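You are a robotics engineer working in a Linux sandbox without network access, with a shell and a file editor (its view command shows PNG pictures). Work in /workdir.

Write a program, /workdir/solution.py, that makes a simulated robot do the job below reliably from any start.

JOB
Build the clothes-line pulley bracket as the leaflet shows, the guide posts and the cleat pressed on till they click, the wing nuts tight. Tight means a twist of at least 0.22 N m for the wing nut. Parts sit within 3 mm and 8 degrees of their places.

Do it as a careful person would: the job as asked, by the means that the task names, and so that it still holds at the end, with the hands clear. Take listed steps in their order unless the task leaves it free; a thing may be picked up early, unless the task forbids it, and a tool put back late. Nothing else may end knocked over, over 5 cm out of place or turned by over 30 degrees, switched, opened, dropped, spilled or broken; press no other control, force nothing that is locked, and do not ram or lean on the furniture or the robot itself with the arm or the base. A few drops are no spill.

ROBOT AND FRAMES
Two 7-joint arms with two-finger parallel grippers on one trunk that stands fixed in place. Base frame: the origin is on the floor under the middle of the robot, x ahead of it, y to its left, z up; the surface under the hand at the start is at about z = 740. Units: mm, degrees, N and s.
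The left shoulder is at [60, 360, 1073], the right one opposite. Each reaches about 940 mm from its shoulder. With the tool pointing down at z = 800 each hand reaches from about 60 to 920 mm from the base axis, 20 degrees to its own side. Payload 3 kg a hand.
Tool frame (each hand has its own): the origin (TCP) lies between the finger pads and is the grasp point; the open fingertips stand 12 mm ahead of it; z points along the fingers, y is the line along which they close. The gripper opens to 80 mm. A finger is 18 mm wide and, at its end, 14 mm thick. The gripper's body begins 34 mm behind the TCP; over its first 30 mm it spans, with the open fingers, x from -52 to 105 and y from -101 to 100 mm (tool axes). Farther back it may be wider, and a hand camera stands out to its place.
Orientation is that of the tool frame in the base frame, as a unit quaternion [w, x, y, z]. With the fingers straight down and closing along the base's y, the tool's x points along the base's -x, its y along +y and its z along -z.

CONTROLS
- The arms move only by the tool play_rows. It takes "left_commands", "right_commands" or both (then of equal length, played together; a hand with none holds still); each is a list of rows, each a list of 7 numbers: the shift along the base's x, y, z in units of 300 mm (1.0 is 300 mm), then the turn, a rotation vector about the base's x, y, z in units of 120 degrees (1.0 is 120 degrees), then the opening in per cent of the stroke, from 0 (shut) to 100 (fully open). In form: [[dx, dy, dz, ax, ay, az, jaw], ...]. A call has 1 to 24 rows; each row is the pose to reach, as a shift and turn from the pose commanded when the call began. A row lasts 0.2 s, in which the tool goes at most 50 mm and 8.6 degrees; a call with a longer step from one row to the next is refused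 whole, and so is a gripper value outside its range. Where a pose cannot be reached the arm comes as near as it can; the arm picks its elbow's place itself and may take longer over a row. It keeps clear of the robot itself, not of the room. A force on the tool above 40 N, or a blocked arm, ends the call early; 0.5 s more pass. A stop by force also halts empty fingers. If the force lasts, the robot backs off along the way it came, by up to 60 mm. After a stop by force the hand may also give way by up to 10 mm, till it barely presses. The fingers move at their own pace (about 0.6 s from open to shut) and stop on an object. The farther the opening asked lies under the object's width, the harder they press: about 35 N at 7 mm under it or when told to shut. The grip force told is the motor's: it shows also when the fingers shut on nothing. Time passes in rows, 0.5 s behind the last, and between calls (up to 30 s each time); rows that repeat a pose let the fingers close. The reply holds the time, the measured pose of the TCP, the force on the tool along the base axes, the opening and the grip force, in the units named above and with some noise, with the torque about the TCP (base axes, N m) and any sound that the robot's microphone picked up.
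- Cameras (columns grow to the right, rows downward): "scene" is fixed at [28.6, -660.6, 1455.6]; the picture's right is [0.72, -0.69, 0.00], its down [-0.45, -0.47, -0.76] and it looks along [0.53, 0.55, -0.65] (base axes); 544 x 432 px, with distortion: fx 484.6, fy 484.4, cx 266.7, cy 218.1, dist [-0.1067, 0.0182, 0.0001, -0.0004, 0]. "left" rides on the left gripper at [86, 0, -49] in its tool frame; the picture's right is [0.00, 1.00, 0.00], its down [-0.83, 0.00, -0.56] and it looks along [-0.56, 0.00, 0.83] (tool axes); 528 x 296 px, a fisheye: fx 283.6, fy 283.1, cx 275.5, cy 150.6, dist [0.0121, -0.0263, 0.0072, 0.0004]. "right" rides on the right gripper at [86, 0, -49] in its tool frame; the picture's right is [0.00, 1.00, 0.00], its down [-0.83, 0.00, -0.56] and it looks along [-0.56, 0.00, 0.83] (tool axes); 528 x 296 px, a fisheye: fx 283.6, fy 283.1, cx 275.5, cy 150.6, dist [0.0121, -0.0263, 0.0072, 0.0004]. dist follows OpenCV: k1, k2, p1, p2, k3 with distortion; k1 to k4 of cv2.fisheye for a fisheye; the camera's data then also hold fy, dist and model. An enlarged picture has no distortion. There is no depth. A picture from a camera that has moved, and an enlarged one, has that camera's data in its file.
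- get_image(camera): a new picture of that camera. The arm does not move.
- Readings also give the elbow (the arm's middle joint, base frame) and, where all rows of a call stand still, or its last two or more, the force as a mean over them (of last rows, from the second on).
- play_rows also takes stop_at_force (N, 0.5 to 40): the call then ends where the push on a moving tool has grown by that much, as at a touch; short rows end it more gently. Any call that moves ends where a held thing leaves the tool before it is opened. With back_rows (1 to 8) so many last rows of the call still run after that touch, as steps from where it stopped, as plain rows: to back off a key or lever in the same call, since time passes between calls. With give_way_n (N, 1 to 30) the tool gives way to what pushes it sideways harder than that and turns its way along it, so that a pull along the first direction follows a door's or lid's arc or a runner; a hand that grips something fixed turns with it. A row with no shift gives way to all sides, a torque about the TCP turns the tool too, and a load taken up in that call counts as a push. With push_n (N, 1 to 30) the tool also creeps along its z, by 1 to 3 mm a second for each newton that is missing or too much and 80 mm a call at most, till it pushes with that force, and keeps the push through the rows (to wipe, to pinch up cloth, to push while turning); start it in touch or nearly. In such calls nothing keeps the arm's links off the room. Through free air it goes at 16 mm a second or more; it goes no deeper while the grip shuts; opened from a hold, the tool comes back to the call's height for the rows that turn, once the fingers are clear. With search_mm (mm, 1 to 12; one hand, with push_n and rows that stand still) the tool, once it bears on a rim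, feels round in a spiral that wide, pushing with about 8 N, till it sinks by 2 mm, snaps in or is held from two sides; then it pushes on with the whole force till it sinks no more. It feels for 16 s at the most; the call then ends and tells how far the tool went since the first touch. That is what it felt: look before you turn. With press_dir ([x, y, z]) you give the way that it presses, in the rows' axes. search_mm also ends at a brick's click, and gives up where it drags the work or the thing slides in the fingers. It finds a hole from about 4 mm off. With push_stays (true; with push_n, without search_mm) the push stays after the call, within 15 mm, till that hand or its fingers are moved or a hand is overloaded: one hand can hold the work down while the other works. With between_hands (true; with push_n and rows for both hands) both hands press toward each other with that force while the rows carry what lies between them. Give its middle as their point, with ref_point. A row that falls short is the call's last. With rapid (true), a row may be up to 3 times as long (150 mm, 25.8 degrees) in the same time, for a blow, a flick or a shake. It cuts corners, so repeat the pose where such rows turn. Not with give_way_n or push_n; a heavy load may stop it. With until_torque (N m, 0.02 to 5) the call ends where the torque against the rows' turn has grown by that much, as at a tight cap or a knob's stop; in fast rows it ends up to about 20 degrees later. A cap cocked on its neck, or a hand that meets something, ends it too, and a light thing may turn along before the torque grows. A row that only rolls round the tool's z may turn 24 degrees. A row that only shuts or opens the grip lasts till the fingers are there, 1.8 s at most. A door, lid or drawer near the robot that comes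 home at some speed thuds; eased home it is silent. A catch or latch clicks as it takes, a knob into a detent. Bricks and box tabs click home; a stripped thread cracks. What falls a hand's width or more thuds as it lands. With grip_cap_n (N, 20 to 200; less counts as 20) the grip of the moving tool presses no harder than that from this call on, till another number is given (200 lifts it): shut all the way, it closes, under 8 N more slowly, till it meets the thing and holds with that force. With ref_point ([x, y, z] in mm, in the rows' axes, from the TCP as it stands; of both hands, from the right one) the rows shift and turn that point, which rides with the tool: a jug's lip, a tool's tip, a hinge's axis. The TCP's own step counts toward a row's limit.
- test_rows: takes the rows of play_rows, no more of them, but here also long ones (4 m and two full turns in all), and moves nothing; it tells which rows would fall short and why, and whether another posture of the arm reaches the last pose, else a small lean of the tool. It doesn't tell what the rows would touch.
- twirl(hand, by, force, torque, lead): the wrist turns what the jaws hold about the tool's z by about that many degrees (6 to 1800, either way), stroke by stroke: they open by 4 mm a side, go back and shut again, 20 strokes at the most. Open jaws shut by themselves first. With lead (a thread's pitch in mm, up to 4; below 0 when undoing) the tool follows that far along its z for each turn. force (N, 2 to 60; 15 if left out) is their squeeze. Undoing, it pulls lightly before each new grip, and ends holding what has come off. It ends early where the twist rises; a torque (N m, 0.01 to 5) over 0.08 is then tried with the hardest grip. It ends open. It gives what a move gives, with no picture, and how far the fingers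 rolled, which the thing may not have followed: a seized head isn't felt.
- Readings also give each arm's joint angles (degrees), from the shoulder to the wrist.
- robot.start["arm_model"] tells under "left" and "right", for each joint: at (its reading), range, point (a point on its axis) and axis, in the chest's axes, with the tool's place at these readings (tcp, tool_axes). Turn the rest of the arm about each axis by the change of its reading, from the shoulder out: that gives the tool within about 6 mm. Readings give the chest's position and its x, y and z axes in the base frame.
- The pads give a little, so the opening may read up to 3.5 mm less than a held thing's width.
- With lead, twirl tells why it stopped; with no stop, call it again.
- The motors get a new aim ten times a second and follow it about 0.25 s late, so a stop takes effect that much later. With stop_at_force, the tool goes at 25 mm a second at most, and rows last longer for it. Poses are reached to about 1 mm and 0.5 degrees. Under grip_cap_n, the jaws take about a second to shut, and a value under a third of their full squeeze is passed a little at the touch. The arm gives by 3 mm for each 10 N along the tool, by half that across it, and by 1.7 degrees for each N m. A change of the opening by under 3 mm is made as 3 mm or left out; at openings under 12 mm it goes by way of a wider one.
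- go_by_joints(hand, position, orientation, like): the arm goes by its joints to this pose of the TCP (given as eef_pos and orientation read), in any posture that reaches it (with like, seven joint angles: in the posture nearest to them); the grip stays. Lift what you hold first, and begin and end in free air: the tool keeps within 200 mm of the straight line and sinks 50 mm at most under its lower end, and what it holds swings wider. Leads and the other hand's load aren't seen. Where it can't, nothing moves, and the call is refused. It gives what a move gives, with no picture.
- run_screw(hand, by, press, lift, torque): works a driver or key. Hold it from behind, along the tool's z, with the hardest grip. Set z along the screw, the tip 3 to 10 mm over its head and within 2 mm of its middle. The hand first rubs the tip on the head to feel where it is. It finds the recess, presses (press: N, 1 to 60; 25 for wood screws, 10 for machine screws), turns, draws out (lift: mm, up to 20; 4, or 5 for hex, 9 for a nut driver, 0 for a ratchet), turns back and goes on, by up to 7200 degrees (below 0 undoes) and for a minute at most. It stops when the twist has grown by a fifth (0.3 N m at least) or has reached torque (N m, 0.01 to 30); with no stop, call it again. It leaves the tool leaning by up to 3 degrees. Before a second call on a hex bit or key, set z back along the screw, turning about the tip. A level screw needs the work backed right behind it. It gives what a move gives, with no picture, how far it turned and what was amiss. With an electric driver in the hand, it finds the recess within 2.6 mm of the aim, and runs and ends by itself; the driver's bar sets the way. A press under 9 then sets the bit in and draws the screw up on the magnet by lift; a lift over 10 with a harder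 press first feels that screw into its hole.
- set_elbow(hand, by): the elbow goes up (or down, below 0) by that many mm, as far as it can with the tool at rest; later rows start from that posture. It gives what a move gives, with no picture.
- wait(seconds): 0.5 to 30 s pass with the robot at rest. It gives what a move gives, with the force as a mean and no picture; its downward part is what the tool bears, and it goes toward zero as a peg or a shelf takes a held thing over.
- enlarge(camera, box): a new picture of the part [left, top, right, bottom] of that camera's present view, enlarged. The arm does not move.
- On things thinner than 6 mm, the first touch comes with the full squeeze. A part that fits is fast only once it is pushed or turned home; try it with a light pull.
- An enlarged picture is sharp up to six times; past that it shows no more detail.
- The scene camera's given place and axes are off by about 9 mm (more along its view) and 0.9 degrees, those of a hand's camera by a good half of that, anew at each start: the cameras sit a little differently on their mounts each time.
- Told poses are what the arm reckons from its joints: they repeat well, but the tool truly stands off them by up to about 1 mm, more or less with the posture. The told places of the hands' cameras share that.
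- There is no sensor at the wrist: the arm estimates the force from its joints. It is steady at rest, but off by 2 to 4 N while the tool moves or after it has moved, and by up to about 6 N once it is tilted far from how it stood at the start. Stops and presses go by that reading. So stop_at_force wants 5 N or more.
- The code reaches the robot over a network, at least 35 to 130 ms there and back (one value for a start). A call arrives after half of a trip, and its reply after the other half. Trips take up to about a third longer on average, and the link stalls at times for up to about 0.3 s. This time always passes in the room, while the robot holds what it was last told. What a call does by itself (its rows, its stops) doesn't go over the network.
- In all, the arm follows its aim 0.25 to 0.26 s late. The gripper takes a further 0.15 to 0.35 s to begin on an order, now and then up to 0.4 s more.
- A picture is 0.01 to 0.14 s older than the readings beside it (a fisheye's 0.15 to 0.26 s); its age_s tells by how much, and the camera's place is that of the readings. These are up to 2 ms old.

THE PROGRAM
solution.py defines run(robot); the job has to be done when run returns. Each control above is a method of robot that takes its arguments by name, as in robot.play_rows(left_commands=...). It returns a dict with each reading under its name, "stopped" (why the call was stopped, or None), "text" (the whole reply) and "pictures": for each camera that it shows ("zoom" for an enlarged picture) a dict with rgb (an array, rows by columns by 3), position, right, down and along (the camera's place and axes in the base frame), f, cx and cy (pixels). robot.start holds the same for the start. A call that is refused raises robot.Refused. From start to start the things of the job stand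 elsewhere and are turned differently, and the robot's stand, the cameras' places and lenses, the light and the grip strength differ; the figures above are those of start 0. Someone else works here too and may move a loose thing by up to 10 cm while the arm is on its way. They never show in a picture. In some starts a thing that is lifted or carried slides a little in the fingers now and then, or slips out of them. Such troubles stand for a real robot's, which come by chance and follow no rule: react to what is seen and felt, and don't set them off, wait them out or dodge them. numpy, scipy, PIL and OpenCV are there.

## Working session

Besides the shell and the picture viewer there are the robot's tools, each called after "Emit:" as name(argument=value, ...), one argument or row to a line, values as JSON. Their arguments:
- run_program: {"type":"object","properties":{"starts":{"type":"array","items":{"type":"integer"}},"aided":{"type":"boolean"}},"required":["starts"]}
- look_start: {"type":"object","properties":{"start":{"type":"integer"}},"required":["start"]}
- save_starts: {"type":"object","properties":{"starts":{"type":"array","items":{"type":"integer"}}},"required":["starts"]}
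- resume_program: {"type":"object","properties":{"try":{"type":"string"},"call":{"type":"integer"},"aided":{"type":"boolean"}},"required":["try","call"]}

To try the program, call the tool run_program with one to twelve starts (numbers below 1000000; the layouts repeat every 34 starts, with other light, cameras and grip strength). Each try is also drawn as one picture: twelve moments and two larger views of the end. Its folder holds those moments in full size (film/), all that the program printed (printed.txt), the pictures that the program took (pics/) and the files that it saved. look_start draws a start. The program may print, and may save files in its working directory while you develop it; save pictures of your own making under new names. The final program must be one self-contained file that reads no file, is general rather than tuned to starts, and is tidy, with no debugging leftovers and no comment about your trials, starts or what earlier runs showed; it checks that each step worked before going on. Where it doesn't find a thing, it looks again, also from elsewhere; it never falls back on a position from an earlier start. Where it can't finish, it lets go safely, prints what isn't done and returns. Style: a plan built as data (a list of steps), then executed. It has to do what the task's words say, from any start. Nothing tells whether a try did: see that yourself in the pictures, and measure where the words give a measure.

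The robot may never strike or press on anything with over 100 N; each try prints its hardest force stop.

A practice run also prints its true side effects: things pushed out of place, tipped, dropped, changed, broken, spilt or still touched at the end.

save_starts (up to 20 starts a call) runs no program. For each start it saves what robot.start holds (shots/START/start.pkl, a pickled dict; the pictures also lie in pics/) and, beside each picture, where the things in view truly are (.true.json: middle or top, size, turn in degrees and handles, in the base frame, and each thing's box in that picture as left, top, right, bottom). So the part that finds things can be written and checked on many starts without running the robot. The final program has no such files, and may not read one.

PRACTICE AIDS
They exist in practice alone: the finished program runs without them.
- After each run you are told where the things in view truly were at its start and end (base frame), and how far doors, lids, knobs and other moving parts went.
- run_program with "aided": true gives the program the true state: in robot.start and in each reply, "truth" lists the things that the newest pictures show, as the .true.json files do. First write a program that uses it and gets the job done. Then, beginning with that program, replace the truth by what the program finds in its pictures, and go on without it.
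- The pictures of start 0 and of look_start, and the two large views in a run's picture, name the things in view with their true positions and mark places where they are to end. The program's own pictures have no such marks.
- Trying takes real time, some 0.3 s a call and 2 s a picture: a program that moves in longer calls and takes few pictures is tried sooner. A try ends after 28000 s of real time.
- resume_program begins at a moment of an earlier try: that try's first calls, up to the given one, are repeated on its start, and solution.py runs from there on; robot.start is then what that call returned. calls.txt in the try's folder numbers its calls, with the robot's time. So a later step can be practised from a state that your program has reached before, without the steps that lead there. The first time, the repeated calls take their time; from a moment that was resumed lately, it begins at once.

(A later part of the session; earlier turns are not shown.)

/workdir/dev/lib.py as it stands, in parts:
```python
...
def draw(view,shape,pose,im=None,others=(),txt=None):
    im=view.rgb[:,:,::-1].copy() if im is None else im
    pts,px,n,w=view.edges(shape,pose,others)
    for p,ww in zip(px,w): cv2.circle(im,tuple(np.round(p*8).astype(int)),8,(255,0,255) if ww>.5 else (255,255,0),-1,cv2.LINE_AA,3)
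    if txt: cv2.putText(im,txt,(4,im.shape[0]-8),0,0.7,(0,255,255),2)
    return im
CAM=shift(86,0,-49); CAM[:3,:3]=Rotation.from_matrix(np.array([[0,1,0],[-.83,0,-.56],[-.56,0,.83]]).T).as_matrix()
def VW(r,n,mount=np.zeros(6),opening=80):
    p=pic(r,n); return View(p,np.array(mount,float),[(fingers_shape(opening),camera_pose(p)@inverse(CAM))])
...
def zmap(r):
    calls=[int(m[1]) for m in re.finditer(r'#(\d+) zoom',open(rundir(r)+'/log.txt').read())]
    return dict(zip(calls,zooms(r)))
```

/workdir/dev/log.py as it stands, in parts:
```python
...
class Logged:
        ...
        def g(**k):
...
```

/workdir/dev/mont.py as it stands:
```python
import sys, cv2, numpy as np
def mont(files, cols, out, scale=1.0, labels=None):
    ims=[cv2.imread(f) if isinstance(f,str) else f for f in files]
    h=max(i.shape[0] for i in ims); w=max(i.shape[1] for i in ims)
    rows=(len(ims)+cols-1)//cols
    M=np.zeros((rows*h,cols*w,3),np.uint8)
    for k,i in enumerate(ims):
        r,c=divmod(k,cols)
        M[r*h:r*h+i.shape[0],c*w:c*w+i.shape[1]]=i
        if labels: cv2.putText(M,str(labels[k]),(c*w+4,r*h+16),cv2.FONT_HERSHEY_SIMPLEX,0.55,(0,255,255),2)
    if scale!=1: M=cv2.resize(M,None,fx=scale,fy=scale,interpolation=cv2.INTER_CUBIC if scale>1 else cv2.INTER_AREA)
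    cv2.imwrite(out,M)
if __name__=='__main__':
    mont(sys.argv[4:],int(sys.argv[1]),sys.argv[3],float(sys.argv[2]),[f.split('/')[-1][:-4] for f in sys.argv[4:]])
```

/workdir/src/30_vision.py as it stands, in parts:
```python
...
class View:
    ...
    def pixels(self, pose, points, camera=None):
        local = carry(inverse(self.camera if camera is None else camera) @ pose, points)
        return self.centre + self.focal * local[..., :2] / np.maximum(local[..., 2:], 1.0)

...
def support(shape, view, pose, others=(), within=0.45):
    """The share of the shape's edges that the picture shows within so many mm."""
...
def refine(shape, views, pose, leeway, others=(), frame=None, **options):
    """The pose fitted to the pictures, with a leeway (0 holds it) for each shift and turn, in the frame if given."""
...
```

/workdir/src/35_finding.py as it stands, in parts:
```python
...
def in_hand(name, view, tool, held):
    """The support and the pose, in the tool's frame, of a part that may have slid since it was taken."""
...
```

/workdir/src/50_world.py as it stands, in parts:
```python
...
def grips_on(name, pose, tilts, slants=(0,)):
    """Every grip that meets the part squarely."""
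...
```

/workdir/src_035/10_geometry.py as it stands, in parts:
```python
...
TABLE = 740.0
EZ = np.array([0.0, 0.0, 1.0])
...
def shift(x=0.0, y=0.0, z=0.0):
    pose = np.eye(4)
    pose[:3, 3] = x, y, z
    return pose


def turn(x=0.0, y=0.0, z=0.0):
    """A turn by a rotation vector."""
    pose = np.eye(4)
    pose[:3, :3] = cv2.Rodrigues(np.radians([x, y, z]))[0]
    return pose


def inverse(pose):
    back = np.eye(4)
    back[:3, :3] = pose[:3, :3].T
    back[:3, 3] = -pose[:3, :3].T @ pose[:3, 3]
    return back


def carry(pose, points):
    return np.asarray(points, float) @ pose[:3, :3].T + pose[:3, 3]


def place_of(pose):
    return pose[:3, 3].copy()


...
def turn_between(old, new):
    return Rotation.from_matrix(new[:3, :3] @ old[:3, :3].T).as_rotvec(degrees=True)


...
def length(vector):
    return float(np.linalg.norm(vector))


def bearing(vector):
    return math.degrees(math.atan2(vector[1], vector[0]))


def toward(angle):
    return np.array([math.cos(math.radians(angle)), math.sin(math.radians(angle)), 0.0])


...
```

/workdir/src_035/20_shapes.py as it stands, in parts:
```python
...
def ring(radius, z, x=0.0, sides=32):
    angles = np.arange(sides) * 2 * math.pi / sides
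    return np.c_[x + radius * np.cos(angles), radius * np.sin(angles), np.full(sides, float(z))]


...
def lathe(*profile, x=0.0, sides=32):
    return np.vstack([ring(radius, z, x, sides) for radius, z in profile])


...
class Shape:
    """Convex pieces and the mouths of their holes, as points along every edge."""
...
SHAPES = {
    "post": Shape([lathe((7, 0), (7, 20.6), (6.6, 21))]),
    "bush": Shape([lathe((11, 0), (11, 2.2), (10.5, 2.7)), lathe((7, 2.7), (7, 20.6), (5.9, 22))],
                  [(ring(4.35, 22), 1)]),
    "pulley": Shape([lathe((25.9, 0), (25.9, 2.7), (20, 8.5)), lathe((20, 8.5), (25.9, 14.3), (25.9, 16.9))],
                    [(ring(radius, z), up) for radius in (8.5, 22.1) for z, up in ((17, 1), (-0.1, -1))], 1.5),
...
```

```bash
cd /workdir/dev; python3 pr.py 036 035 034 2>&1 | cut -c1-330; grep -h REFUSED ../runs/03[0-6]*/log.txt | cut -c1-420 | awk 'NR%3==1' | head -20
```

```text
12 
9 
136 prh1.5 20N l7 o0.6 | plh1.4 30N l5 o1.1! | plh1.8 19N l6 o0.8 | crh1.9 14N l3 o0.8
138 prh1.6 12N l4 o0.5 | plh1.4 12N l5 o0.9 | plh1.7 18N l6 o0.5 | crh2.0 27N l7 o0.7
139 prh1.7 11N l3 o0.8 | plh2.0 14N l4 o0.5 | plh1.9 22N l5 o0.2 | crh1.6 10N l2 o1.5
140 prh1.6 25N l8 o0.6 | prh1.5 21N l8 o2.3 | crh2.0 13N l6 o0.9
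147 prh0.9 30N l9 o1.5X | prh1.0 29N l6 o1.7X | plh1.6 24N l7 o0.2 | plh1.2 30N l7 o1.7X | plh1.6 30N l7 o1.8X | plh1.4 24N l6 o1.1 | prh1.6 19N l7 o0.3
148 prh1.7 12N l4 o0.6 | prh1.7 24N l5 o0.9 | plh1.7 29N l7 o3.7!
150 plh1.9 15N l3 o0.2 | plh1.8 4N l0 o1.0 | plh2.0 12N l2 o1.9 | crh1.3 30N l7 o2.0!
151 prh1.9 22N l5 o0.4 | prh1.6 30N l7 o0.4! | plh1.4 33N l6 o2.3X | plh1.4 31N l5 o1.1X | plh1.2 20N l5 o0.3 | crh1.2 29N l7 o1.0!
153 plh2.1 11N l4 o1.6 | plh1.6 12N l2 o2.0 | plh1.9 15N l6 o0.6 | clh1.9 23N l5 o2.9
157 plh1.6 13N l6 o0.7 | plh1.9 30N l9 o1.7! | plh2.2 18N l6 o0.2 | crh1.6 20N l5 o0.8
160 prh1.9 21N l7 o0.9 | prh1.9 20N l7 o1.6 | prh1.8 17N l7 o0.8 | clh1.7 13N l3 o0.9
164 plh1.7 13N l4 o0.8 | prh1.3 29N l7 o0.7! | plh1.7 13N l4 o0.1
147 prh1.6 29N l6 o2.0X | prh1.0 29N l8 o1.4X | plh1.5 24N l5 o1.0 | plh1.6 19N l5 o0.9 | prh1.3 30N l8 o1.8X | prh1.4 31N l9 o0.7X | prh1.2 30N l7 o0.8! | crh1.6 18N l5 o3.8
164 plh1.4 20N l4 o0.4 | prh1.5 28N l5 o0.4! | plh1.3 13N l4 o0.4 | crh2.2 20N l6 o0.6
176 plh1.5 16N l6 o0.4 | plh1.5 30N l6 o2.3X | plh1.3 31N l5 o2.5! | plh1.8 31N l9 o0.9X | plh1.8 30N l7 o1.1X | prh1.7 26N l5 o0.7 | clh1.1 12N l5 o0.9
181 prh1.6 18N l7 o0.6 | prh1.5 11N l5 o0.9 | prh1.4 10N l2 o1.9 | crh2.2 19N l5 o0.4
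188 plh1.8 21N l4 o0.8 | plh2.2 31N l6 o2.6X | plh1.6 31N l6 o1.3X | plh2.2 19N l6 o0.7
192 plh1.7 20N l6 o0.8 | plh1.6 19N l4 o2.9 | plh1.6 30N l5 o2.7! | crh1.4 30N l6 o3.3!
198 plh1.8 13N l5 o1.5 | prh1.3 11N l4 o0.1 | plh2.2 26N l7 o0.3
199 prh1.3 9N l1 o1.9 | prh1.7 12N l5 o0.7 | plh1.9 25N l6 o0.5 | crh1.9 14N l3 o0.3
   #370 go_by_joints REFUSED it found no way there; nothing moved [480.0, 150.0, 1010.0] [26.171375557968336, -8.836615385233372, 0.3763225885501309, 138.39895776714752, 0.07421782963059213, 50.446189664482056, 26.49809438788324]
   #374 go_by_joints REFUSED it found no way there; nothing moved [480.0, 150.0, 1010.0] [26.171375557968336, -8.836615385233372, 0.3763225885501309, 138.39895776714752, 0.07421782963059213, 50.446189664482056, 26.49809438788324]
   #192 go_by_joints REFUSED it found no way there; nothing moved [480.0, -150.0, 1010.0] [26.196134811964487, -8.839407937745476, 0.3770632466240191, 138.37324892824944, 0.07171231822571056, 50.463957214772584, 26.525292735621367]
   #44 go_by_joints REFUSED it found no way there; nothing moved [480.0, 150.0, 1010.0] [26.187394722959347, -8.810417868860736, 0.3752367120062637, 138.3713592947163, 0.07102686428195756, 50.446373794154724, 26.510884360552943]
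   #1458 go_by_joints REFUSED it found no way there; nothing moved [371.7539784486862, -396.0000000000001, 980.0] [-3.0252273998575117, 7.027124442723876, -1.0067265502676501, 128.62050589934552, -3.5271927315902074, 104.25343254974617, -2.992765393137843]
   #1453 go_by_joints REFUSED it found no way there; nothing moved [320.4900746785271, 217.47316505921597, 890.0] [109.54174013072998, 38.55396994066545, -45.41885779067244, 106.34761777489177, 16.946251622017655, 48.33119410131917, 88.35128699381585]
   #1460 go_by_joints REFUSED it found no way there; nothing moved [320.4900746785271, 217.47316505921597, 890.0] [109.54174013072998, 38.55396994066545, -45.41885779067244, 106.34761777489177, 16.946251622017655, 48.33119410131917, 88.35128699381585]
   #1470 go_by_joints REFUSED it found no way there; nothing moved [320.4900746785271, 217.47316505921597, 890.0] [109.54174013072998, 38.55396994066545, -45.41885779067244, 106.34761777489177, 16.946251622017655, 48.33119410131917, 88.35128699381585]
   #1478 go_by_joints REFUSED it found no way there; nothing moved [320.4900746785271, 217.47316505921597, 890.0] [109.54174013072998, 38.55396994066545, -45.41885779067244, 106.34761777489177, 16.946251622017655, 48.33119410131917, 88.35128699381585]
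   #1487 go_by_joints REFUSED it found no way there; nothing moved [320.4900746785271, 217.47316505921597, 890.0] [109.54174013072998, 38.55396994066545, -45.41885779067244, 106.34761777489177, 16.946251622017655, 48.33119410131917, 88.35128699381585]
   #1520 go_by_joints REFUSED it found no way there; nothing moved [320.5172206610033, 217.42047235424982, 890.0] [109.39744809647361, 38.39394757305925, -45.2180255681992, 106.46228632775508, 16.707813117155478, 48.128955335830604, 88.0930392458606]
   #1527 go_by_joints REFUSED it found no way there; nothing moved [320.5172206610033, 217.42047235424982, 890.0] [109.39744809647361, 38.39394757305925, -45.2180255681992, 106.46228632775508, 16.707813117155478, 48.128955335830604, 88.0930392458606]
   #1535 go_by_joints REFUSED it found no way there; nothing moved [320.5172206610033, 217.42047235424982, 890.0] [109.39744809647361, 38.39394757305925, -45.2180255681992, 106.46228632775508, 16.707813117155478, 48.128955335830604, 88.0930392458606]
   #1544 go_by_joints REFUSED it found no way there; nothing moved [320.5172206610033, 217.42047235424982, 890.0] [109.39744809647361, 38.39394757305925, -45.2180255681992, 106.46228632775508, 16.707813117155478, 48.128955335830604, 88.0930392458606]
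   #1553 go_by_joints REFUSED it found no way there; nothing moved [320.5172206610033, 217.42047235424982, 890.0] [109.39744809647361, 38.39394757305925, -45.2180255681992, 106.46228632775508, 16.707813117155478, 48.128955335830604, 88.0930392458606]
   #1563 go_by_joints REFUSED it found no way there; nothing moved [320.5172206610033, 217.42047235424982, 890.0] [109.39744809647361, 38.39394757305925, -45.2180255681992, 106.46228632775508, 16.707813117155478, 48.128955335830604, 88.0930392458606]
   #1593 go_by_joints REFUSED it found no way there; nothing moved [320.7427379295881, 217.43077333940286, 890.0] [109.5738432092997, 38.6296250693865, -45.502515361419846, 106.28692268950613, 17.051554794121763, 48.421839568459674, 88.45601639896553]
   #1600 go_by_joints REFUSED it found no way there; nothing moved [320.7427379295881, 217.43077333940286, 890.0] [109.5738432092997, 38.6296250693865, -45.502515361419846, 106.28692268950613, 17.051554794121763, 48.421839568459674, 88.45601639896553]
   #1610 go_by_joints REFUSED it found no way there; nothing moved [320.7427379295881, 217.43077333940286, 890.0] [109.5738432092997, 38.6296250693865, -45.502515361419846, 106.28692268950613, 17.051554794121763, 48.421839568459674, 88.45601639896553]
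   #1618 go_by_joints REFUSED it found no way there; nothing moved [320.7427379295881, 217.43077333940286, 890.0] [109.5738432092997, 38.6296250693865, -45.502515361419846, 106.28692268950613, 17.051554794121763, 48.421839568459674, 88.45601639896553]
```

```bash
cd /workdir/runs; awk '/^STEP post 80/{c++} c>=1' 036_start176/log.txt | grep -v zoom | head -90 | tail -74 | sed 's/The call.*//; s/ play/ p/' | cut -c1-170
```

```text
   #197 248.1 l p10 {'stop_at_force': 6} p=[418.9, 372.3, 763.4] F=[-0.8, 0.1, -2.4] M=0.21 w=12.7 g=40.0 stopped in row 10 (left hand): the force on the tool changed by 
   #198 249.3 l p1  p=[418.9, 372.3, 763.4] F=[-0.7, 0.0, -2.6] M=0.17 w=28.9 g=0.0  stops so far: 2, the hardest at 54 N
   #199 250.4 l p3  p=[417.8, 372.0, 889.3] F=[1.8, 1.7, -3.4] M=0.24 w=28.9 g=0.1  stops so far: 2, the hardest at 54 N
put (412.0,372.3,740.0|yaw0.0 lean0.0 to0)
   #200 252.8 l go_b  p=[412.2, 372.6, 890.1] F=[0.1, -0.1, -0.4] M=0.03 w=28.9 g=0.1  stops so far: 2, the hardest at 54 N
   #201 253.8 l wait {'seconds': 0.5} p=[412.3, 372.5, 890.0] F=[0.1, -0.1, -0.4] M=0.05 w=28.9 g=0.0  stops so far: 2, the hardest at 54 N
measure post True 0.83 (412.9,372.6,740.0|yaw0.0 lean0.0 to0)
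   #204 255.1 l p2  p=[412.3, 372.5, 890.0] F=[0.1, -0.1, -0.4] M=0.06 w=28.9 g=0.1  stops so far: 2, the hardest at 54 N
   #205 256.1 l wait {'seconds': 0.5} p=[412.3, 372.5, 890.0] F=[0.2, -0.1, -0.4] M=0.05 w=28.9 g=0.0  stops so far: 2, the hardest at 54 N
measure post True 0.83 (412.9,372.6,740.0|yaw0.0 lean0.0 to0)
   #208 257.1 l p1  p=[412.3, 372.5, 890.0] F=[0.1, 0.0, -0.4] M=0.05 w=28.9 g=0.0  stops so far: 2, the hardest at 54 N
   #209 258.5 l p4  p=[412.9, 372.5, 781.1] F=[-0.5, -0.4, -0.2] M=0.28 w=28.9 g=0.0  stops so far: 2, the hardest at 54 N
   #210 261.0 l p10 {'stop_at_force': 7.0} p=[412.8, 372.4, 757.1] F=[0.5, -1.9, -1.7] M=0.41 w=28.9 g=0.0  stops so far: 2, the hardest at 54 N
   #211 262.2 l p1  p=[413.0, 372.6, 757.0] F=[1.0, -2.5, -1.5] M=0.36 w=13.3 g=40.4  stops so far: 2, the hardest at 54 N
   #212 263.3 l p3  p=[412.1, 372.2, 889.9] F=[-1.2, 0.5, -2.7] M=-0.06 w=13.3 g=39.9  stops so far: 2, the hardest at 54 N
pick left post tilt 0 w=13.3
   #213 266.1 l go_b  p=[480.2, -36.7, 890.7] F=[1.1, -0.9, -1.7] M=0.14 w=13.3 g=40.1  stops so far: 2, the hardest at 54 N
   #214 267.2 l wait {'seconds': 0.5} p=[480.0, -36.7, 890.4] F=[1.1, -0.8, -1.6] M=0.13 w=13.3 g=40.2  stops so far: 2, the hardest at 54 N
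in_hand post 0.96 [-0.6, 0.1, -0.1, -0.0, -1.0, -0.0]
   #216 269.0 l p2  p=[479.2, -38.0, 890.4] F=[1.2, -1.2, -1.7] M=0.15 w=13.3 g=40.1  stops so far: 2, the hardest at 54 N
   #217 270.1 l wait {'seconds': 0.5} p=[479.2, -38.0, 890.4] F=[1.5, -1.0, -1.4] M=0.17 w=13.3 g=39.9  stops so far: 2, the hardest at 54 N
measure_bracket (444.4,34.9,740.2|yaw-64.1 lean0.4 to-59)
   #219 271.6 l p3  p=[479.1, -36.9, 803.3] F=[-0.8, -2.4, 0.0] M=0.25 w=13.3 g=39.6  stops so far: 2, the hardest at 54 N
   #220 272.6 l wait {'seconds': 0.5} p=[479.0, -37.0, 803.1] F=[-0.7, -2.4, -0.1] M=0.24 w=13.3 g=40.5  stops so far: 2, the hardest at 54 N
measure_bracket (445.0,33.8,740.1|yaw-64.2 lean0.4 to-59)
   #222 273.9 l p2  p=[479.2, -37.9, 798.8] F=[-0.7, -1.5, -0.9] M=0.25 w=13.3 g=40.1  stops so far: 2, the hardest at 54 N
   #223 275.0 l wait {'seconds': 0.5} p=[479.3, -37.9, 799.0] F=[-0.7, -1.5, -1.0] M=0.26 w=13.3 g=40.0  stops so far: 2, the hardest at 54 N
in_hand post 0.96 [-2.4, 0.2, -1.1, -0.0, -10.3, -0.0]
   #225 277.2 l p10 {'stop_at_force': 7} p=[479.7, -38.9, 785.1] F=[0.0, 0.8, -0.7] M=0.28 w=13.3 g=39.6 stopped in row 8 (left hand): the force on the tool changed by as
   #226 294.5 l p4 {'push_n': 10, 'search_mm': 4} p=[473.8, -33.5, 777.5] F=[1.9, -5.8, 2.4] M=0.1 w=13.3 g=40.0  the left tool went since the first touch: [-5.8, 4.8, -4
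insert foot above seat 2.3
   #227 295.9 l p1  p=[473.9, -33.4, 777.7] F=[1.3, -2.2, -2.1] M=0.09 w=29.2 g=0.1  stops so far: 2, the hardest at 54 N
   #228 297.0 l p3  p=[473.6, -31.3, 829.0] F=[0.7, -0.9, -2.0] M=0.07 w=29.2 g=0.0  stops so far: 2, the hardest at 54 N
   #229 298.1 l wait {'seconds': 0.5} p=[473.7, -31.4, 828.8] F=[0.7, -1.0, -2.0] M=0.07 w=29.2 g=0.0  stops so far: 2, the hardest at 54 N
measure_bracket (440.0,38.7,740.3|yaw-64.6 lean0.4 to-58)
seated post 1.00 [0.2, 0.1, 1.8, 0.0, 0.0, -0.0]
   #232 299.7 l p1  p=[473.7, -31.4, 828.8] F=[0.7, -0.9, -2.1] M=0.08 w=0.0 g=29.8  stops so far: 2, the hardest at 54 N
   #233 300.6 l p2  p=[473.8, -31.8, 799.0] F=[0.1, -0.1, -2.4] M=0.04 w=0.0 g=29.7  stops so far: 2, the hardest at 54 N
   #234 302.2 l p7 {'stop_at_force': 7.0} p=[474.7, -32.4, 796.0] F=[1.7, -1.4, -1.5] M=0.11 w=0.0 g=28.9 stopped in row 5 (left hand): the force on the tool changed by a
   #235 304.1 l p7  p=[475.2, -33.4, 795.1] F=[1.2, -1.2, 10.6] M=0.08 w=0.0 g=30.0  stops so far: 2, the hardest at 54 N
   #236 305.9 l p6  p=[475.2, -33.4, 795.0] F=[-2.7, 3.1, 22.5] M=0.1 w=0.0 g=29.7  stops so far: 2, the hardest at 54 N
   #237 307.2 l p4  p=[475.2, -33.3, 794.9] F=[-3.1, 2.6, 26.4] M=0.12 w=0.0 g=29.8  stops so far: 2, the hardest at 54 N
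   #238 308.5 l p4  p=[475.2, -33.3, 794.8] F=[-4.7, 4.2, 31.2] M=0.12 w=0.0 g=29.9  stops so far: 2, the hardest at 54 N
   #239 309.4 l p3  p=[476.1, -34.1, 795.3] F=[0.2, -1.5, 8.9] M=0.02 w=0.0 g=0.0 stopped in row 2 (left hand): the force on the tool passed its limit at 52 N (the readin
   #240 310.3 l p1  p=[474.0, -33.2, 837.5] F=[1.4, -1.0, -3.8] M=-0.02 w=0.0 g=0.0  stops so far: 3, the hardest at 54 N
   #241 311.8 l p1  p=[474.1, -33.0, 837.8] F=[1.6, -1.0, -2.9] M=-0.03 w=60.5 g=0.2  stops so far: 3, the hardest at 54 N
   #242 312.8 l wait {'seconds': 0.5} p=[474.1, -33.0, 837.8] F=[1.6, -1.0, -2.9] M=-0.03 w=60.5 g=0.1  stops so far: 3, the hardest at 54 N
measure_bracket (439.7,39.0,740.5|yaw-64.6 lean0.4 to-60)
seated post 1.00 [0.1, 0.0, 1.8, 0.0, 0.0, 0.0]
   #245 314.6 l p1  p=[474.1, -33.0, 837.8] F=[1.7, -1.0, -2.9] M=-0.04 w=0.0 g=30.7  stops so far: 3, the hardest at 54 N
   #246 315.6 l p2  p=[473.7, -32.2, 800.9] F=[-1.1, -1.6, -1.5] M=0.12 w=0.0 g=30.7  stops so far: 3, the hardest at 54 N
   #247 317.3 l p7 {'stop_at_force': 7.0} p=[474.5, -33.0, 796.0] F=[2.2, 0.6, -1.0] M=0.15 w=0.0 g=31.2 stopped in row 6 (left hand): the force on the tool changed by as
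   #248 319.3 l p7  p=[474.8, -34.1, 795.4] F=[1.5, 0.3, 9.4] M=0.18 w=0.0 g=31.1  stops so far: 3, the hardest at 54 N
   #249 321.0 l p6  p=[474.8, -34.0, 795.2] F=[-2.5, 4.7, 21.6] M=0.17 w=0.0 g=31.0  stops so far: 3, the hardest at 54 N
   #250 322.3 l p4  p=[474.9, -33.9, 795.1] F=[-4.8, 7.2, 28.6] M=0.18 w=0.0 g=31.3  stops so far: 3, the hardest at 54 N
   #251 323.7 l p4  p=[474.9, -33.9, 795.1] F=[-2.1, 5.7, 29.7] M=0.17 w=0.0 g=31.1  stops so far: 3, the hardest at 54 N
   #252 324.5 l p3  p=[474.9, -34.3, 795.4] F=[0.5, 0.7, 0.1] M=0.09 w=10.0 g=0.0 stopped in row 2 (left hand): the force on the tool passed its limit at 49 N (the readin
   #253 325.3 l p1  p=[473.6, -32.8, 837.7] F=[0.7, 0.8, -2.6] M=0.07 w=0.0 g=0.1  stops so far: 4, the hardest at 54 N
   #254 327.0 l p1  p=[473.8, -33.2, 838.3] F=[0.0, 2.0, -2.0] M=0.07 w=60.3 g=0.1  stops so far: 4, the hardest at 54 N
   #255 328.1 l wait {'seconds': 0.5} p=[473.8, -33.2, 838.3] F=[-0.1, 1.9, -2.0] M=0.08 w=60.3 g=0.1  stops so far: 4, the hardest at 54 N
measure_bracket (439.8,38.7,740.5|yaw-64.6 lean0.4 to-61)
seated post 1.00 [-0.0, 0.0, 1.6, 0.0, 0.0, 0.0]
TROUBLE 257 the post has not clicked home
   #258 329.4 l p2  p=[474.4, -33.2, 889.0] F=[1.4, 0.2, -1.1] M=0.06 w=60.3 g=0.1  stops so far: 4, the hardest at 54 N
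   #259 331.5 l go_b  p=[490.3, 345.5, 1109.7] F=[0.4, -1.3, -3.3] M=0.0 w=60.3 g=0.0  stops so far: 4, the hardest at 54 N
   #260 332.5 l p1  p=[490.5, 345.3, 1109.7] F=[0.4, -1.2, -3.4] M=-0.01 w=80.0 g=0.0  stops so far: 4, the hardest at 54 N
   #261 333.5 l wait {'seconds': 0.5} p=[490.5, 345.3, 1109.7] F=[0.5, -1.3, -3.3] M=0.01 w=80.0 g=0.0  stops so far: 4, the hardest at 54 N
   #264 335.6 l go_b  p=[715.1, 345.3, 1110.1] F=[-0.8, 0.1, -4.1] M=0.22 w=80.0 g=0.1  stops so far: 4, the hardest at 54 N
   #265 336.4 l p1  p=[714.9, 345.1, 1110.3] F=[-0.9, 0.1, -4.1] M=0.21 w=80.0 g=0.0  stops so far: 4, the hardest at 54 N
   #266 337.4 l wait {'seconds': 0.5} p=[714.9, 345.1, 1110.3] F=[-0.9, 0.1, -4.1] M=0.21 w=80.0 g=0.0  stops so far: 4, the hardest at 54 N
   #269 340.7 l go_b  p=[330.0, 519.9, 1079.9] F=[-0.6, 0.1, -2.3] M=0.18 w=80.0 g=0.1  stops so far: 4, the hardest at 54 N
   #270 342.9 r go_b  p=[489.8, -204.8, 1110.3] F=[0.5, -2.1, -0.2] M=-0.14 w=28.9 g=0.0  stops so far: 4, the hardest at 54 N
   #271 344.4 r p1  p=[489.7, -204.7, 1110.2] F=[0.5, -1.9, 0.0] M=-0.13 w=79.6 g=0.1  stops so far: 4, the hardest at 54 N
   #272 345.5 r wait {'seconds': 0.5} p=[489.7, -204.6, 1110.3] F=[0.5, -1.9, 0.0] M=-0.12 w=79.6 g=0.0  stops so far: 4, the hardest at 54 N
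```

```bash
cd /workdir/runs; for r in 036_start147 036_start188 035_start147 035_start151 036_start176 036_start192; do echo == $r; awk '/^STEP bush/{exit} /^(STEP|in_hand|seated|TROUBLE|insert)/ || /snap/ || /its lim/' $r/log.txt | sed -E 's/^ +#([0-9]+).*(its limit at [0-9]+).*snap.*/LIM+SNAP \2/; s/^ +#([0-9]+).*snap.*/SNAP/; s/^ +#([0-9]+).*(its limit at [0-9]+).*/LIM \2/; s/in_hand post [0-9.]+ \[.*, (.*), .*\]/t\1/; s/seated post [0-9.]+ \[[^,]*, [^,]*, ([^,]*),.*/h\1/; s/insert foot above seat/i/; s/STEP post (\S+).*/\nP\1/;s/its limit at//' | tr '\n' ' ' | sed 's/ P/\nP/g'; echo; done
```

```text
== 036_start147

P-80.0 TROUBLE 54 the post slipped out 
P-80.0 t-8.4 t-7.5 i 4.8 h1.6 LIM  48 h1.0 LIM  47 h1.0 TROUBLE 153 the post has not clicked home 
P-80.0 h1.5 SNAP h0.4 
P0.0 t-8.7 t-0.5 i 1.2 h1.6 SNAP h0.5 
P80.0 t-0.6 t-7.6 i 4.7 h1.3 LIM  48 h1.4 LIM  44 h1.4 TROUBLE 348 the post has not clicked home 
P80.0 h1.2 LIM+SNAP  47 h0.3 
== 036_start188

P-80.0 t-9.3 t-0.4 i 1.0 h1.8 SNAP h0.5 
P0.0 t-9.1 t-7.4 i 3.7 h2.2 LIM  51 h1.6 LIM  47 h0.6 
P80.0 TROUBLE 200 a post is no longer where it was 
P80.0 t6.2 t-0.4 i 1.9 h2.2 SNAP h0.8 
== 035_start147

P-80.0 t-0.5 t-9.2 i 5.2 h0.9 LIM  45 h1.0 LIM  47 h1.0 TROUBLE 118 the post has not clicked home 
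P-80.0 h1.6 SNAP h0.3 
P0.0 t-11.4 t17.1 TROUBLE 201 the post sits badly in the fingers 
P0.0 t-7.4 t-7.2 i 4.3 h1.2 LIM  46 h1.6 LIM  45 h1.6 TROUBLE 285 the post has not clicked home 
P0.0 h1.4 SNAP h0.5 
P80.0 t-4.2 t-0.3 i 1.4 h1.6 SNAP h0.4 
== 035_start151

P-80.0 t-0.2 t-0.3 i 1.6 h1.9 SNAP h0.5 
P0.0 t-0.6 t-0.8 i 1.6 h1.6 LIM+SNAP  44 h0.5 
P80.0 t11.5 t-8.4 i 5.2 h1.4 LIM  49 h1.4 LIM  53 h1.5 TROUBLE 243 the post has not clicked home 
P80.0 h1.2 SNAP h0.3 
== 036_start176

P-80.0 t-4.8 t-1.1 i 1.3 h1.5 SNAP h0.3 
P0.0 t-0.9 t-8.2 i 2.6 h1.5 LIM  54 h1.3 LIM+SNAP  42 h0.6 
P80.0 t-1.0 t-10.3 i 2.3 h1.8 LIM  52 h1.8 LIM  49 h1.6 TROUBLE 257 the post has not clicked home 
P80.0 h1.7 SNAP h0.1 
== 036_start192

P-80.0 t-4.4 t-0.8 i 1.5 h1.7 SNAP h0.6 
P0.0 t-3.5 t-4.4 i 2.0 h1.6 SNAP h0.5 
P80.0 t-4.4 t-5.5 i 3.4 h1.6 LIM+SNAP  50 h0.8 
```

```bash
cd /workdir/dev; cat lib.py | head -70; ls ../runs/036_start176/pics | sed -n '40,52p'; ls ../runs/036_start176/state*
```

```text
import glob,json,sys,time,pickle,os
exec(''.join(open(f).read() for f in sorted(glob.glob('/workdir/src/*.py'))))
from mont import mont
np.set_printoptions(suppress=True,linewidth=200,precision=2)
def rundir(run):
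    if isinstance(run,tuple): return f'/workdir/runs/{run[0]:03d}_start{run[1]}'
    return glob.glob(f'/workdir/runs/{run:03d}_*')[0]
def pic(run,n):
    f=glob.glob(rundir(run)+f'/pics/{n:03d}_zoom.png')[0]
    d=json.load(open(f[:-4]+'.json')); d['rgb']=cv2.imread(f)[:,:,::-1].copy(); return d
def zooms(run): return sorted(int(os.path.basename(f).split('_')[0]) for f in glob.glob(rundir(run)+'/pics/*_zoom.png'))
def draw(view,shape,pose,im=None,others=(),txt=None):
    im=view.rgb[:,:,::-1].copy() if im is None else im
    pts,px,n,w=view.edges(shape,pose,others)
    for p,ww in zip(px,w): cv2.circle(im,tuple(np.round(p*8).astype(int)),8,(255,0,255) if ww>.5 else (255,255,0),-1,cv2.LINE_AA,3)
    if txt: cv2.putText(im,txt,(4,im.shape[0]-8),0,0.7,(0,255,255),2)
    return im
CAM=shift(86,0,-49); CAM[:3,:3]=Rotation.from_matrix(np.array([[0,1,0],[-.83,0,-.56],[-.56,0,.83]]).T).as_matrix()
def VW(r,n,mount=np.zeros(6),opening=80):
    p=pic(r,n); return View(p,np.array(mount,float),[(fingers_shape(opening),camera_pose(p)@inverse(CAM))])
def g(im): return (255*(im/255.)**0.6).astype(np.uint8)
import re
def zmap(r):
    calls=[int(m[1]) for m in re.finditer(r'#(\d+) zoom',open(rundir(r)+'/log.txt').read())]
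    return dict(zip(calls,zooms(r)))
057_zoom.png
058_zoom.json
058_zoom.png
076_zoom.json
076_zoom.png
077_zoom.json
077_zoom.png
082_zoom.json
082_zoom.png
083_zoom.json
083_zoom.png
093_zoom.json
093_zoom.png
../runs/036_start176/state1015.pkl
../runs/036_start176/state103.pkl
../runs/036_start176/state1211.pkl
../runs/036_start176/state1423.pkl
../runs/036_start176/state180.pkl
../runs/036_start176/state279.pkl
../runs/036_start176/state295.pkl
../runs/036_start176/state325.pkl
../runs/036_start176/state355.pkl
../runs/036_start176/state385.pkl
../runs/036_start176/state40.pkl
../runs/036_start176/state434.pkl
../runs/036_start176/state464.pkl
../runs/036_start176/state494.pkl
../runs/036_start176/state524.pkl
../runs/036_start176/state558.pkl
../runs/036_start176/state588.pkl
../runs/036_start176/state623.pkl
../runs/036_start176/state800.pkl
```

```bash
cd /workdir/runs; grep -h '^in_hand' 03[3-6]*/log.txt | python3 -c "
import sys,collections,numpy as np
d=collections.defaultdict(list)
for l in sys.stdin:
    p=l.split(' ',3); v=eval(p[3]); d[p[1]].append(v)
for k,v in d.items():
    v=np.array(v); print(k,len(v),np.histogram(v[:,4],[-40,-15,-12,-9,-6,-3,-1.5,1.5,3,6,9,12,15,40])[0])
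"
```

```text
cleat 31 [ 0  0  0  0  0  0 30  0  1  0  0  0  0]
post 122 [ 0  0  7 16 18  7 67  0  1  3  2  0  1]
bush 158 [  0   0   0   7   7   4 139   0   1   0   0   0   0]
pulley 154 [  0   0   0   0   0   0 142   8   1   1   2   0   0]
bar 34 [ 0  0  0  0  0  0 33  0  1  0  0  0  0]
nut 132 [  0   0   0   0   0  10 117   5   0   0   0   0   0]
```

```bash
cd /workdir/dev; cat > ih.py <<'E'
from st import *
def cases(pats,name):
    for d in sorted(sum((glob.glob(f'/workdir/runs/{p}*') for p in pats),[])):
        r=(int(os.path.basename(d)[:3]),int(d.split('start')[1])); zm=zmap(r); mounts={}; hand=None; w=14; taken=None
        for l in open(d+'/log.txt',errors='ignore'):
            m=re.match(r'\s+#(\d+) zoom (\w+)',l)
            if m: n=int(m[1]); hand=m[2]
            m=re.search(r' w=(\S+)',l)
            if m: w=float(m[1])
            if l.startswith('camera_mount'): mounts[hand]=eval(l.split(' ',1)[1])
            if l.startswith('in_hand '+name) and hand in mounts:
                p=l.split(' ',3); yield r,zm[n],mounts[hand],w,float(p[2]),eval(p[3])
def taken(name):
    gr=grips_on(name,shift(500,0,TABLE),[0])[0]; return gr.held
if __name__=='__main__':
    ims=[]; held=taken('post'); print(held)
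    cs=[c for c in cases(['036'],'post') if c[5][4]<-6][:6]
    for r,n,mt,w,s,rel in cs:
        v=VW(r,n,mt,round(w)); tool=v.told@inverse(CAM); sc,h=in_hand('post',v,tool,held)
        pads=tool@shift(z=3); kept=refine(SHAPES['post'],[v],tool@held,(0.2,0.2,0.1,0,1,0.3),frame=pads,reaches=(1.2,.8,.5,.4))
        c=v.pixels(tool@held,np.array([0,0,8.])).astype(int); cr=lambda im:im[max(0,c[1]-130):c[1]+130,c[0]-110:c[0]+110]
        print(r,n,rel,'%.2f'%sc,'%.2f'%support(SHAPES['post'],v,kept),(place_of(h)-place_of(held)).round(1),turn_between(held,h).round(1))
        ims+=[cr(g(v.rgb[:,:,::-1])),cr(draw(v,SHAPES['post'],kept,g(v.rgb[:,:,::-1]).copy())),cr(draw(v,SHAPES['post'],tool@h,g(v.rgb[:,:,::-1]).copy()))]
    mont(ims,6,'/workdir/a.png',1.2)
E
python3 ih.py
```

```text
[[ 0. -1.  0.  0.]
 [-1. -0.  0.  0.]
 [ 0.  0. -1. 17.]
 [ 0.  0.  0.  1.]]
(36, 147) 132 [-2.1, -0.1, -0.4, 0.0, -8.4, 0.0] 1.00 0.82 [-1.3 -0.1 -1. ] [ 0.  -5.8  0. ]
(36, 147) 142 [-1.5, -0.2, -0.7, -0.0, -7.5, 0.0] 0.93 0.72 [-1.6 -0.1 -0.8] [ 0.  -6.7  0. ]
(36, 147) 277 [-2.1, -0.2, -0.3, 0.0, -8.7, 0.0] 1.00 0.13 [-0.9 -0.1 -1.9] [ 0.  -3.9  0. ]
(36, 147) 354 [-1.9, -0.1, -0.3, 0.0, -7.6, 0.0] 1.00 1.00 [-0.6 -0.1 -0.2] [ 0. -1.  0.]
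(36, 176) 172 [-1.8, 0.2, -0.7, 0.0, -8.2, -0.0] 0.97 0.66 [-0.9  0.2 -1.1] [-0.  -4.8  0. ]
(36, 176) 256 [-2.4, 0.2, -1.1, -0.0, -10.3, -0.0] 1.00 0.53 [-1.6  0.2 -1.2] [ 0.  -7.1 -0. ]
```

View /workdir/a.png

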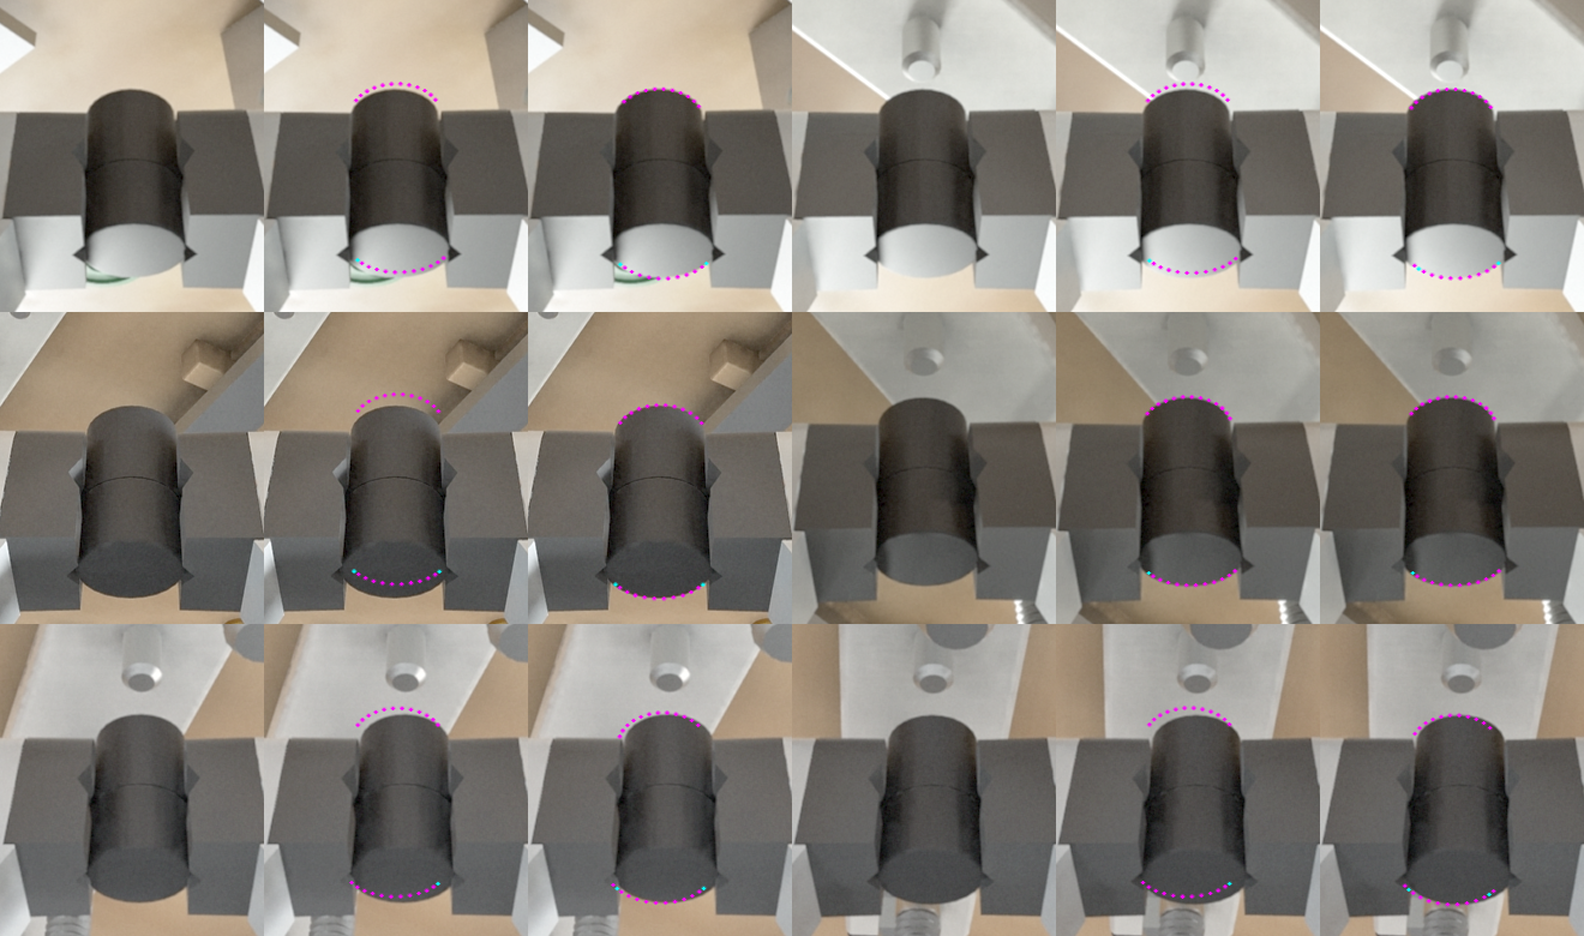

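```bash
cd /workdir/dev; cat > ih2.py <<'E'
from ih import *
held=taken('post'); cs=list(cases(['036','035'],'post')); print(len(cs))
# seam height / top rim: profile along the near side
rows=[]
for r,n,mt,w,s,rel in cs:
    if abs(rel[4])>1.2 or s<.9: continue
    v=VW(r,n,mt,round(w)); tool=v.told@inverse(CAM); pads=tool@shift(z=3)
    k=refine(SHAPES['post'],[v],tool@held,(0.2,0.2,1,0,0,0),frame=pads,reaches=(1.5,1.2,.8,.5,.4))
    eye=carry(inverse(k),place_of(v.camera)); zs=np.arange(-2,24,.1)
    tone=np.log(v.rgb.astype(np.float32).mean(2)+15)
    P=np.array([[7*toward(bearing(eye)+a)+z*EZ for z in zs] for a in range(-30,31,3)])
    t=cv2.remap(tone,v.pixels(k,P).astype(np.float32),None,1).mean(0); d=np.abs(np.gradient(cv2.GaussianBlur(t[None],(0,0),1.5)[0]))
    l=(cv2.GaussianBlur(t[None],(0,0),1.5)-cv2.GaussianBlur(t[None],(0,0),5))[0]
    f=lambda a,lo,hi:zs[(zs>lo)&(zs<hi)][a[(zs>lo)&(zs<hi)].argmax()]
    rows.append((f(d,-2,2),f(-l,8,15),f(d,18,24),d[zs>18].max()))
rows=np.array(rows); print(np.percentile(rows,[10,25,50,75,90],axis=0))
E
python3 ih2.py
```

```text
122
[[-0.1  12.1  21.    0.01]
 [ 0.1  12.1  21.2   0.01]
 [ 0.1  12.2  21.3   0.02]
 [ 0.3  12.2  21.3   0.13]
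 [ 0.4  12.3  21.5   0.18]]
```

```bash
cd /workdir/dev; cat > ih3.py <<'E'
from ih import *
held=taken('post'); cs=list(cases(['036','035'],'post'))
HP=Shape([lathe((7,0),(7,21.2))],[(ring(7,12.1),1)],spacing=0.7)
def in_hand2(shape,view,tool,held,pen):
    pads, sinks = tool @ shift(z=3), np.arange(-1.5, 11, 1.5)
    firm, loose, alongs, leans = (0.2, 0.2, 0.1, 0, 1, 0.3), (0.1, 0.2, 2, 0, 5, 0.3), (0,), (-30, 31, 6)
    kept = refine(shape, [view], tool @ held, firm, frame=pads, reaches=(1.2, 0.8, 0.5, 0.4))
    guesses = [pads @ shift(x, 0, z) @ turn(y=lean) @ shift(z=-3) @ held for x in alongs for z in sinks for lean in range(*leans)]
    guesses.sort(key=lambda guess: -support(shape, view, guess, within=1.0)+pen*length(turn_between(guess,tool@held)))
    slid = [refine(shape, [view], guess, loose, frame=pads, reaches=(1.5, 1, 0.6, 0.4)) for guess in guesses[:4]]
    pose = max([kept] + slid, key=lambda fit: support(shape, view, fit) + 0.06 * (fit is kept)-pen*length(turn_between(fit,tool@held)))
    return support(shape, view, pose), inverse(tool) @ pose
out=[];ims=[]
for r,n,mt,w,s,rel in cs:
    v=VW(r,n,mt,round(w)); tool=v.told@inverse(CAM)
    res=[in_hand2(HP,v,tool,held,p) for p in (0,.004)]
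    row=[rel[4]]+[x for sc,h in res for x in (sc,(place_of(h)-place_of(held))[2],turn_between(held,h)[1])]; out.append(row)
    if abs(row[-1])>3 or row[-3]<.7:
        print(r,n,np.round(row,2)); h=res[1][1]; c=v.pixels(tool@held,np.array([0,0,8.])).astype(int); cr=lambda im:im[max(0,c[1]-170):c[1]+110,c[0]-100:c[0]+100]
        ims+=[cr(g(v.rgb[:,:,::-1])),cr(draw(v,HP,tool@h,g(v.rgb[:,:,::-1]).copy()))]
out=np.array(out)
for k in (0,3,6): print(np.histogram(out[:,k],[-40,-15,-12,-9,-6,-3,-1.5,1.5,3,6,9,12,15,40])[0])
print(np.percentile(out[:,4:],[0,10,50,90,100],axis=0))
mont(ims[:24],8,'/workdir/a.png',1.0)
E
python3 ih3.py
```

```text
(35, 157) 89 [-5.4   0.66 -0.09 -0.21  0.66 -0.09 -0.21]
(35, 164) 110 [-0.5   0.73 -3.52 31.07  0.64 -0.58  1.23]
(35, 164) 120 [ 8.8   0.81 -1.    3.4   0.81 -1.    3.4 ]
(36, 147) 354 [-7.6   0.88 -0.18  3.04  0.88 -0.18  3.04]
(36, 164) 110 [ 0.1   0.77 -3.4  29.45  0.65 -0.14 -0.17]
[ 0  0  7 16 18  7 67  0  1  3  2  0  1]
[ 0  0  0  0  0  0 89 28  2  1  0  0  2]
[ 0  0  0  0  0  0 98 22  2  0  0  0  0]
[[ 0.64 -1.65 -1.14]
 [ 0.76 -1.21 -0.49]
 [ 0.89 -0.15  0.33]
 [ 0.97  0.03  2.41]
 [ 1.    0.63  3.4 ]]
```

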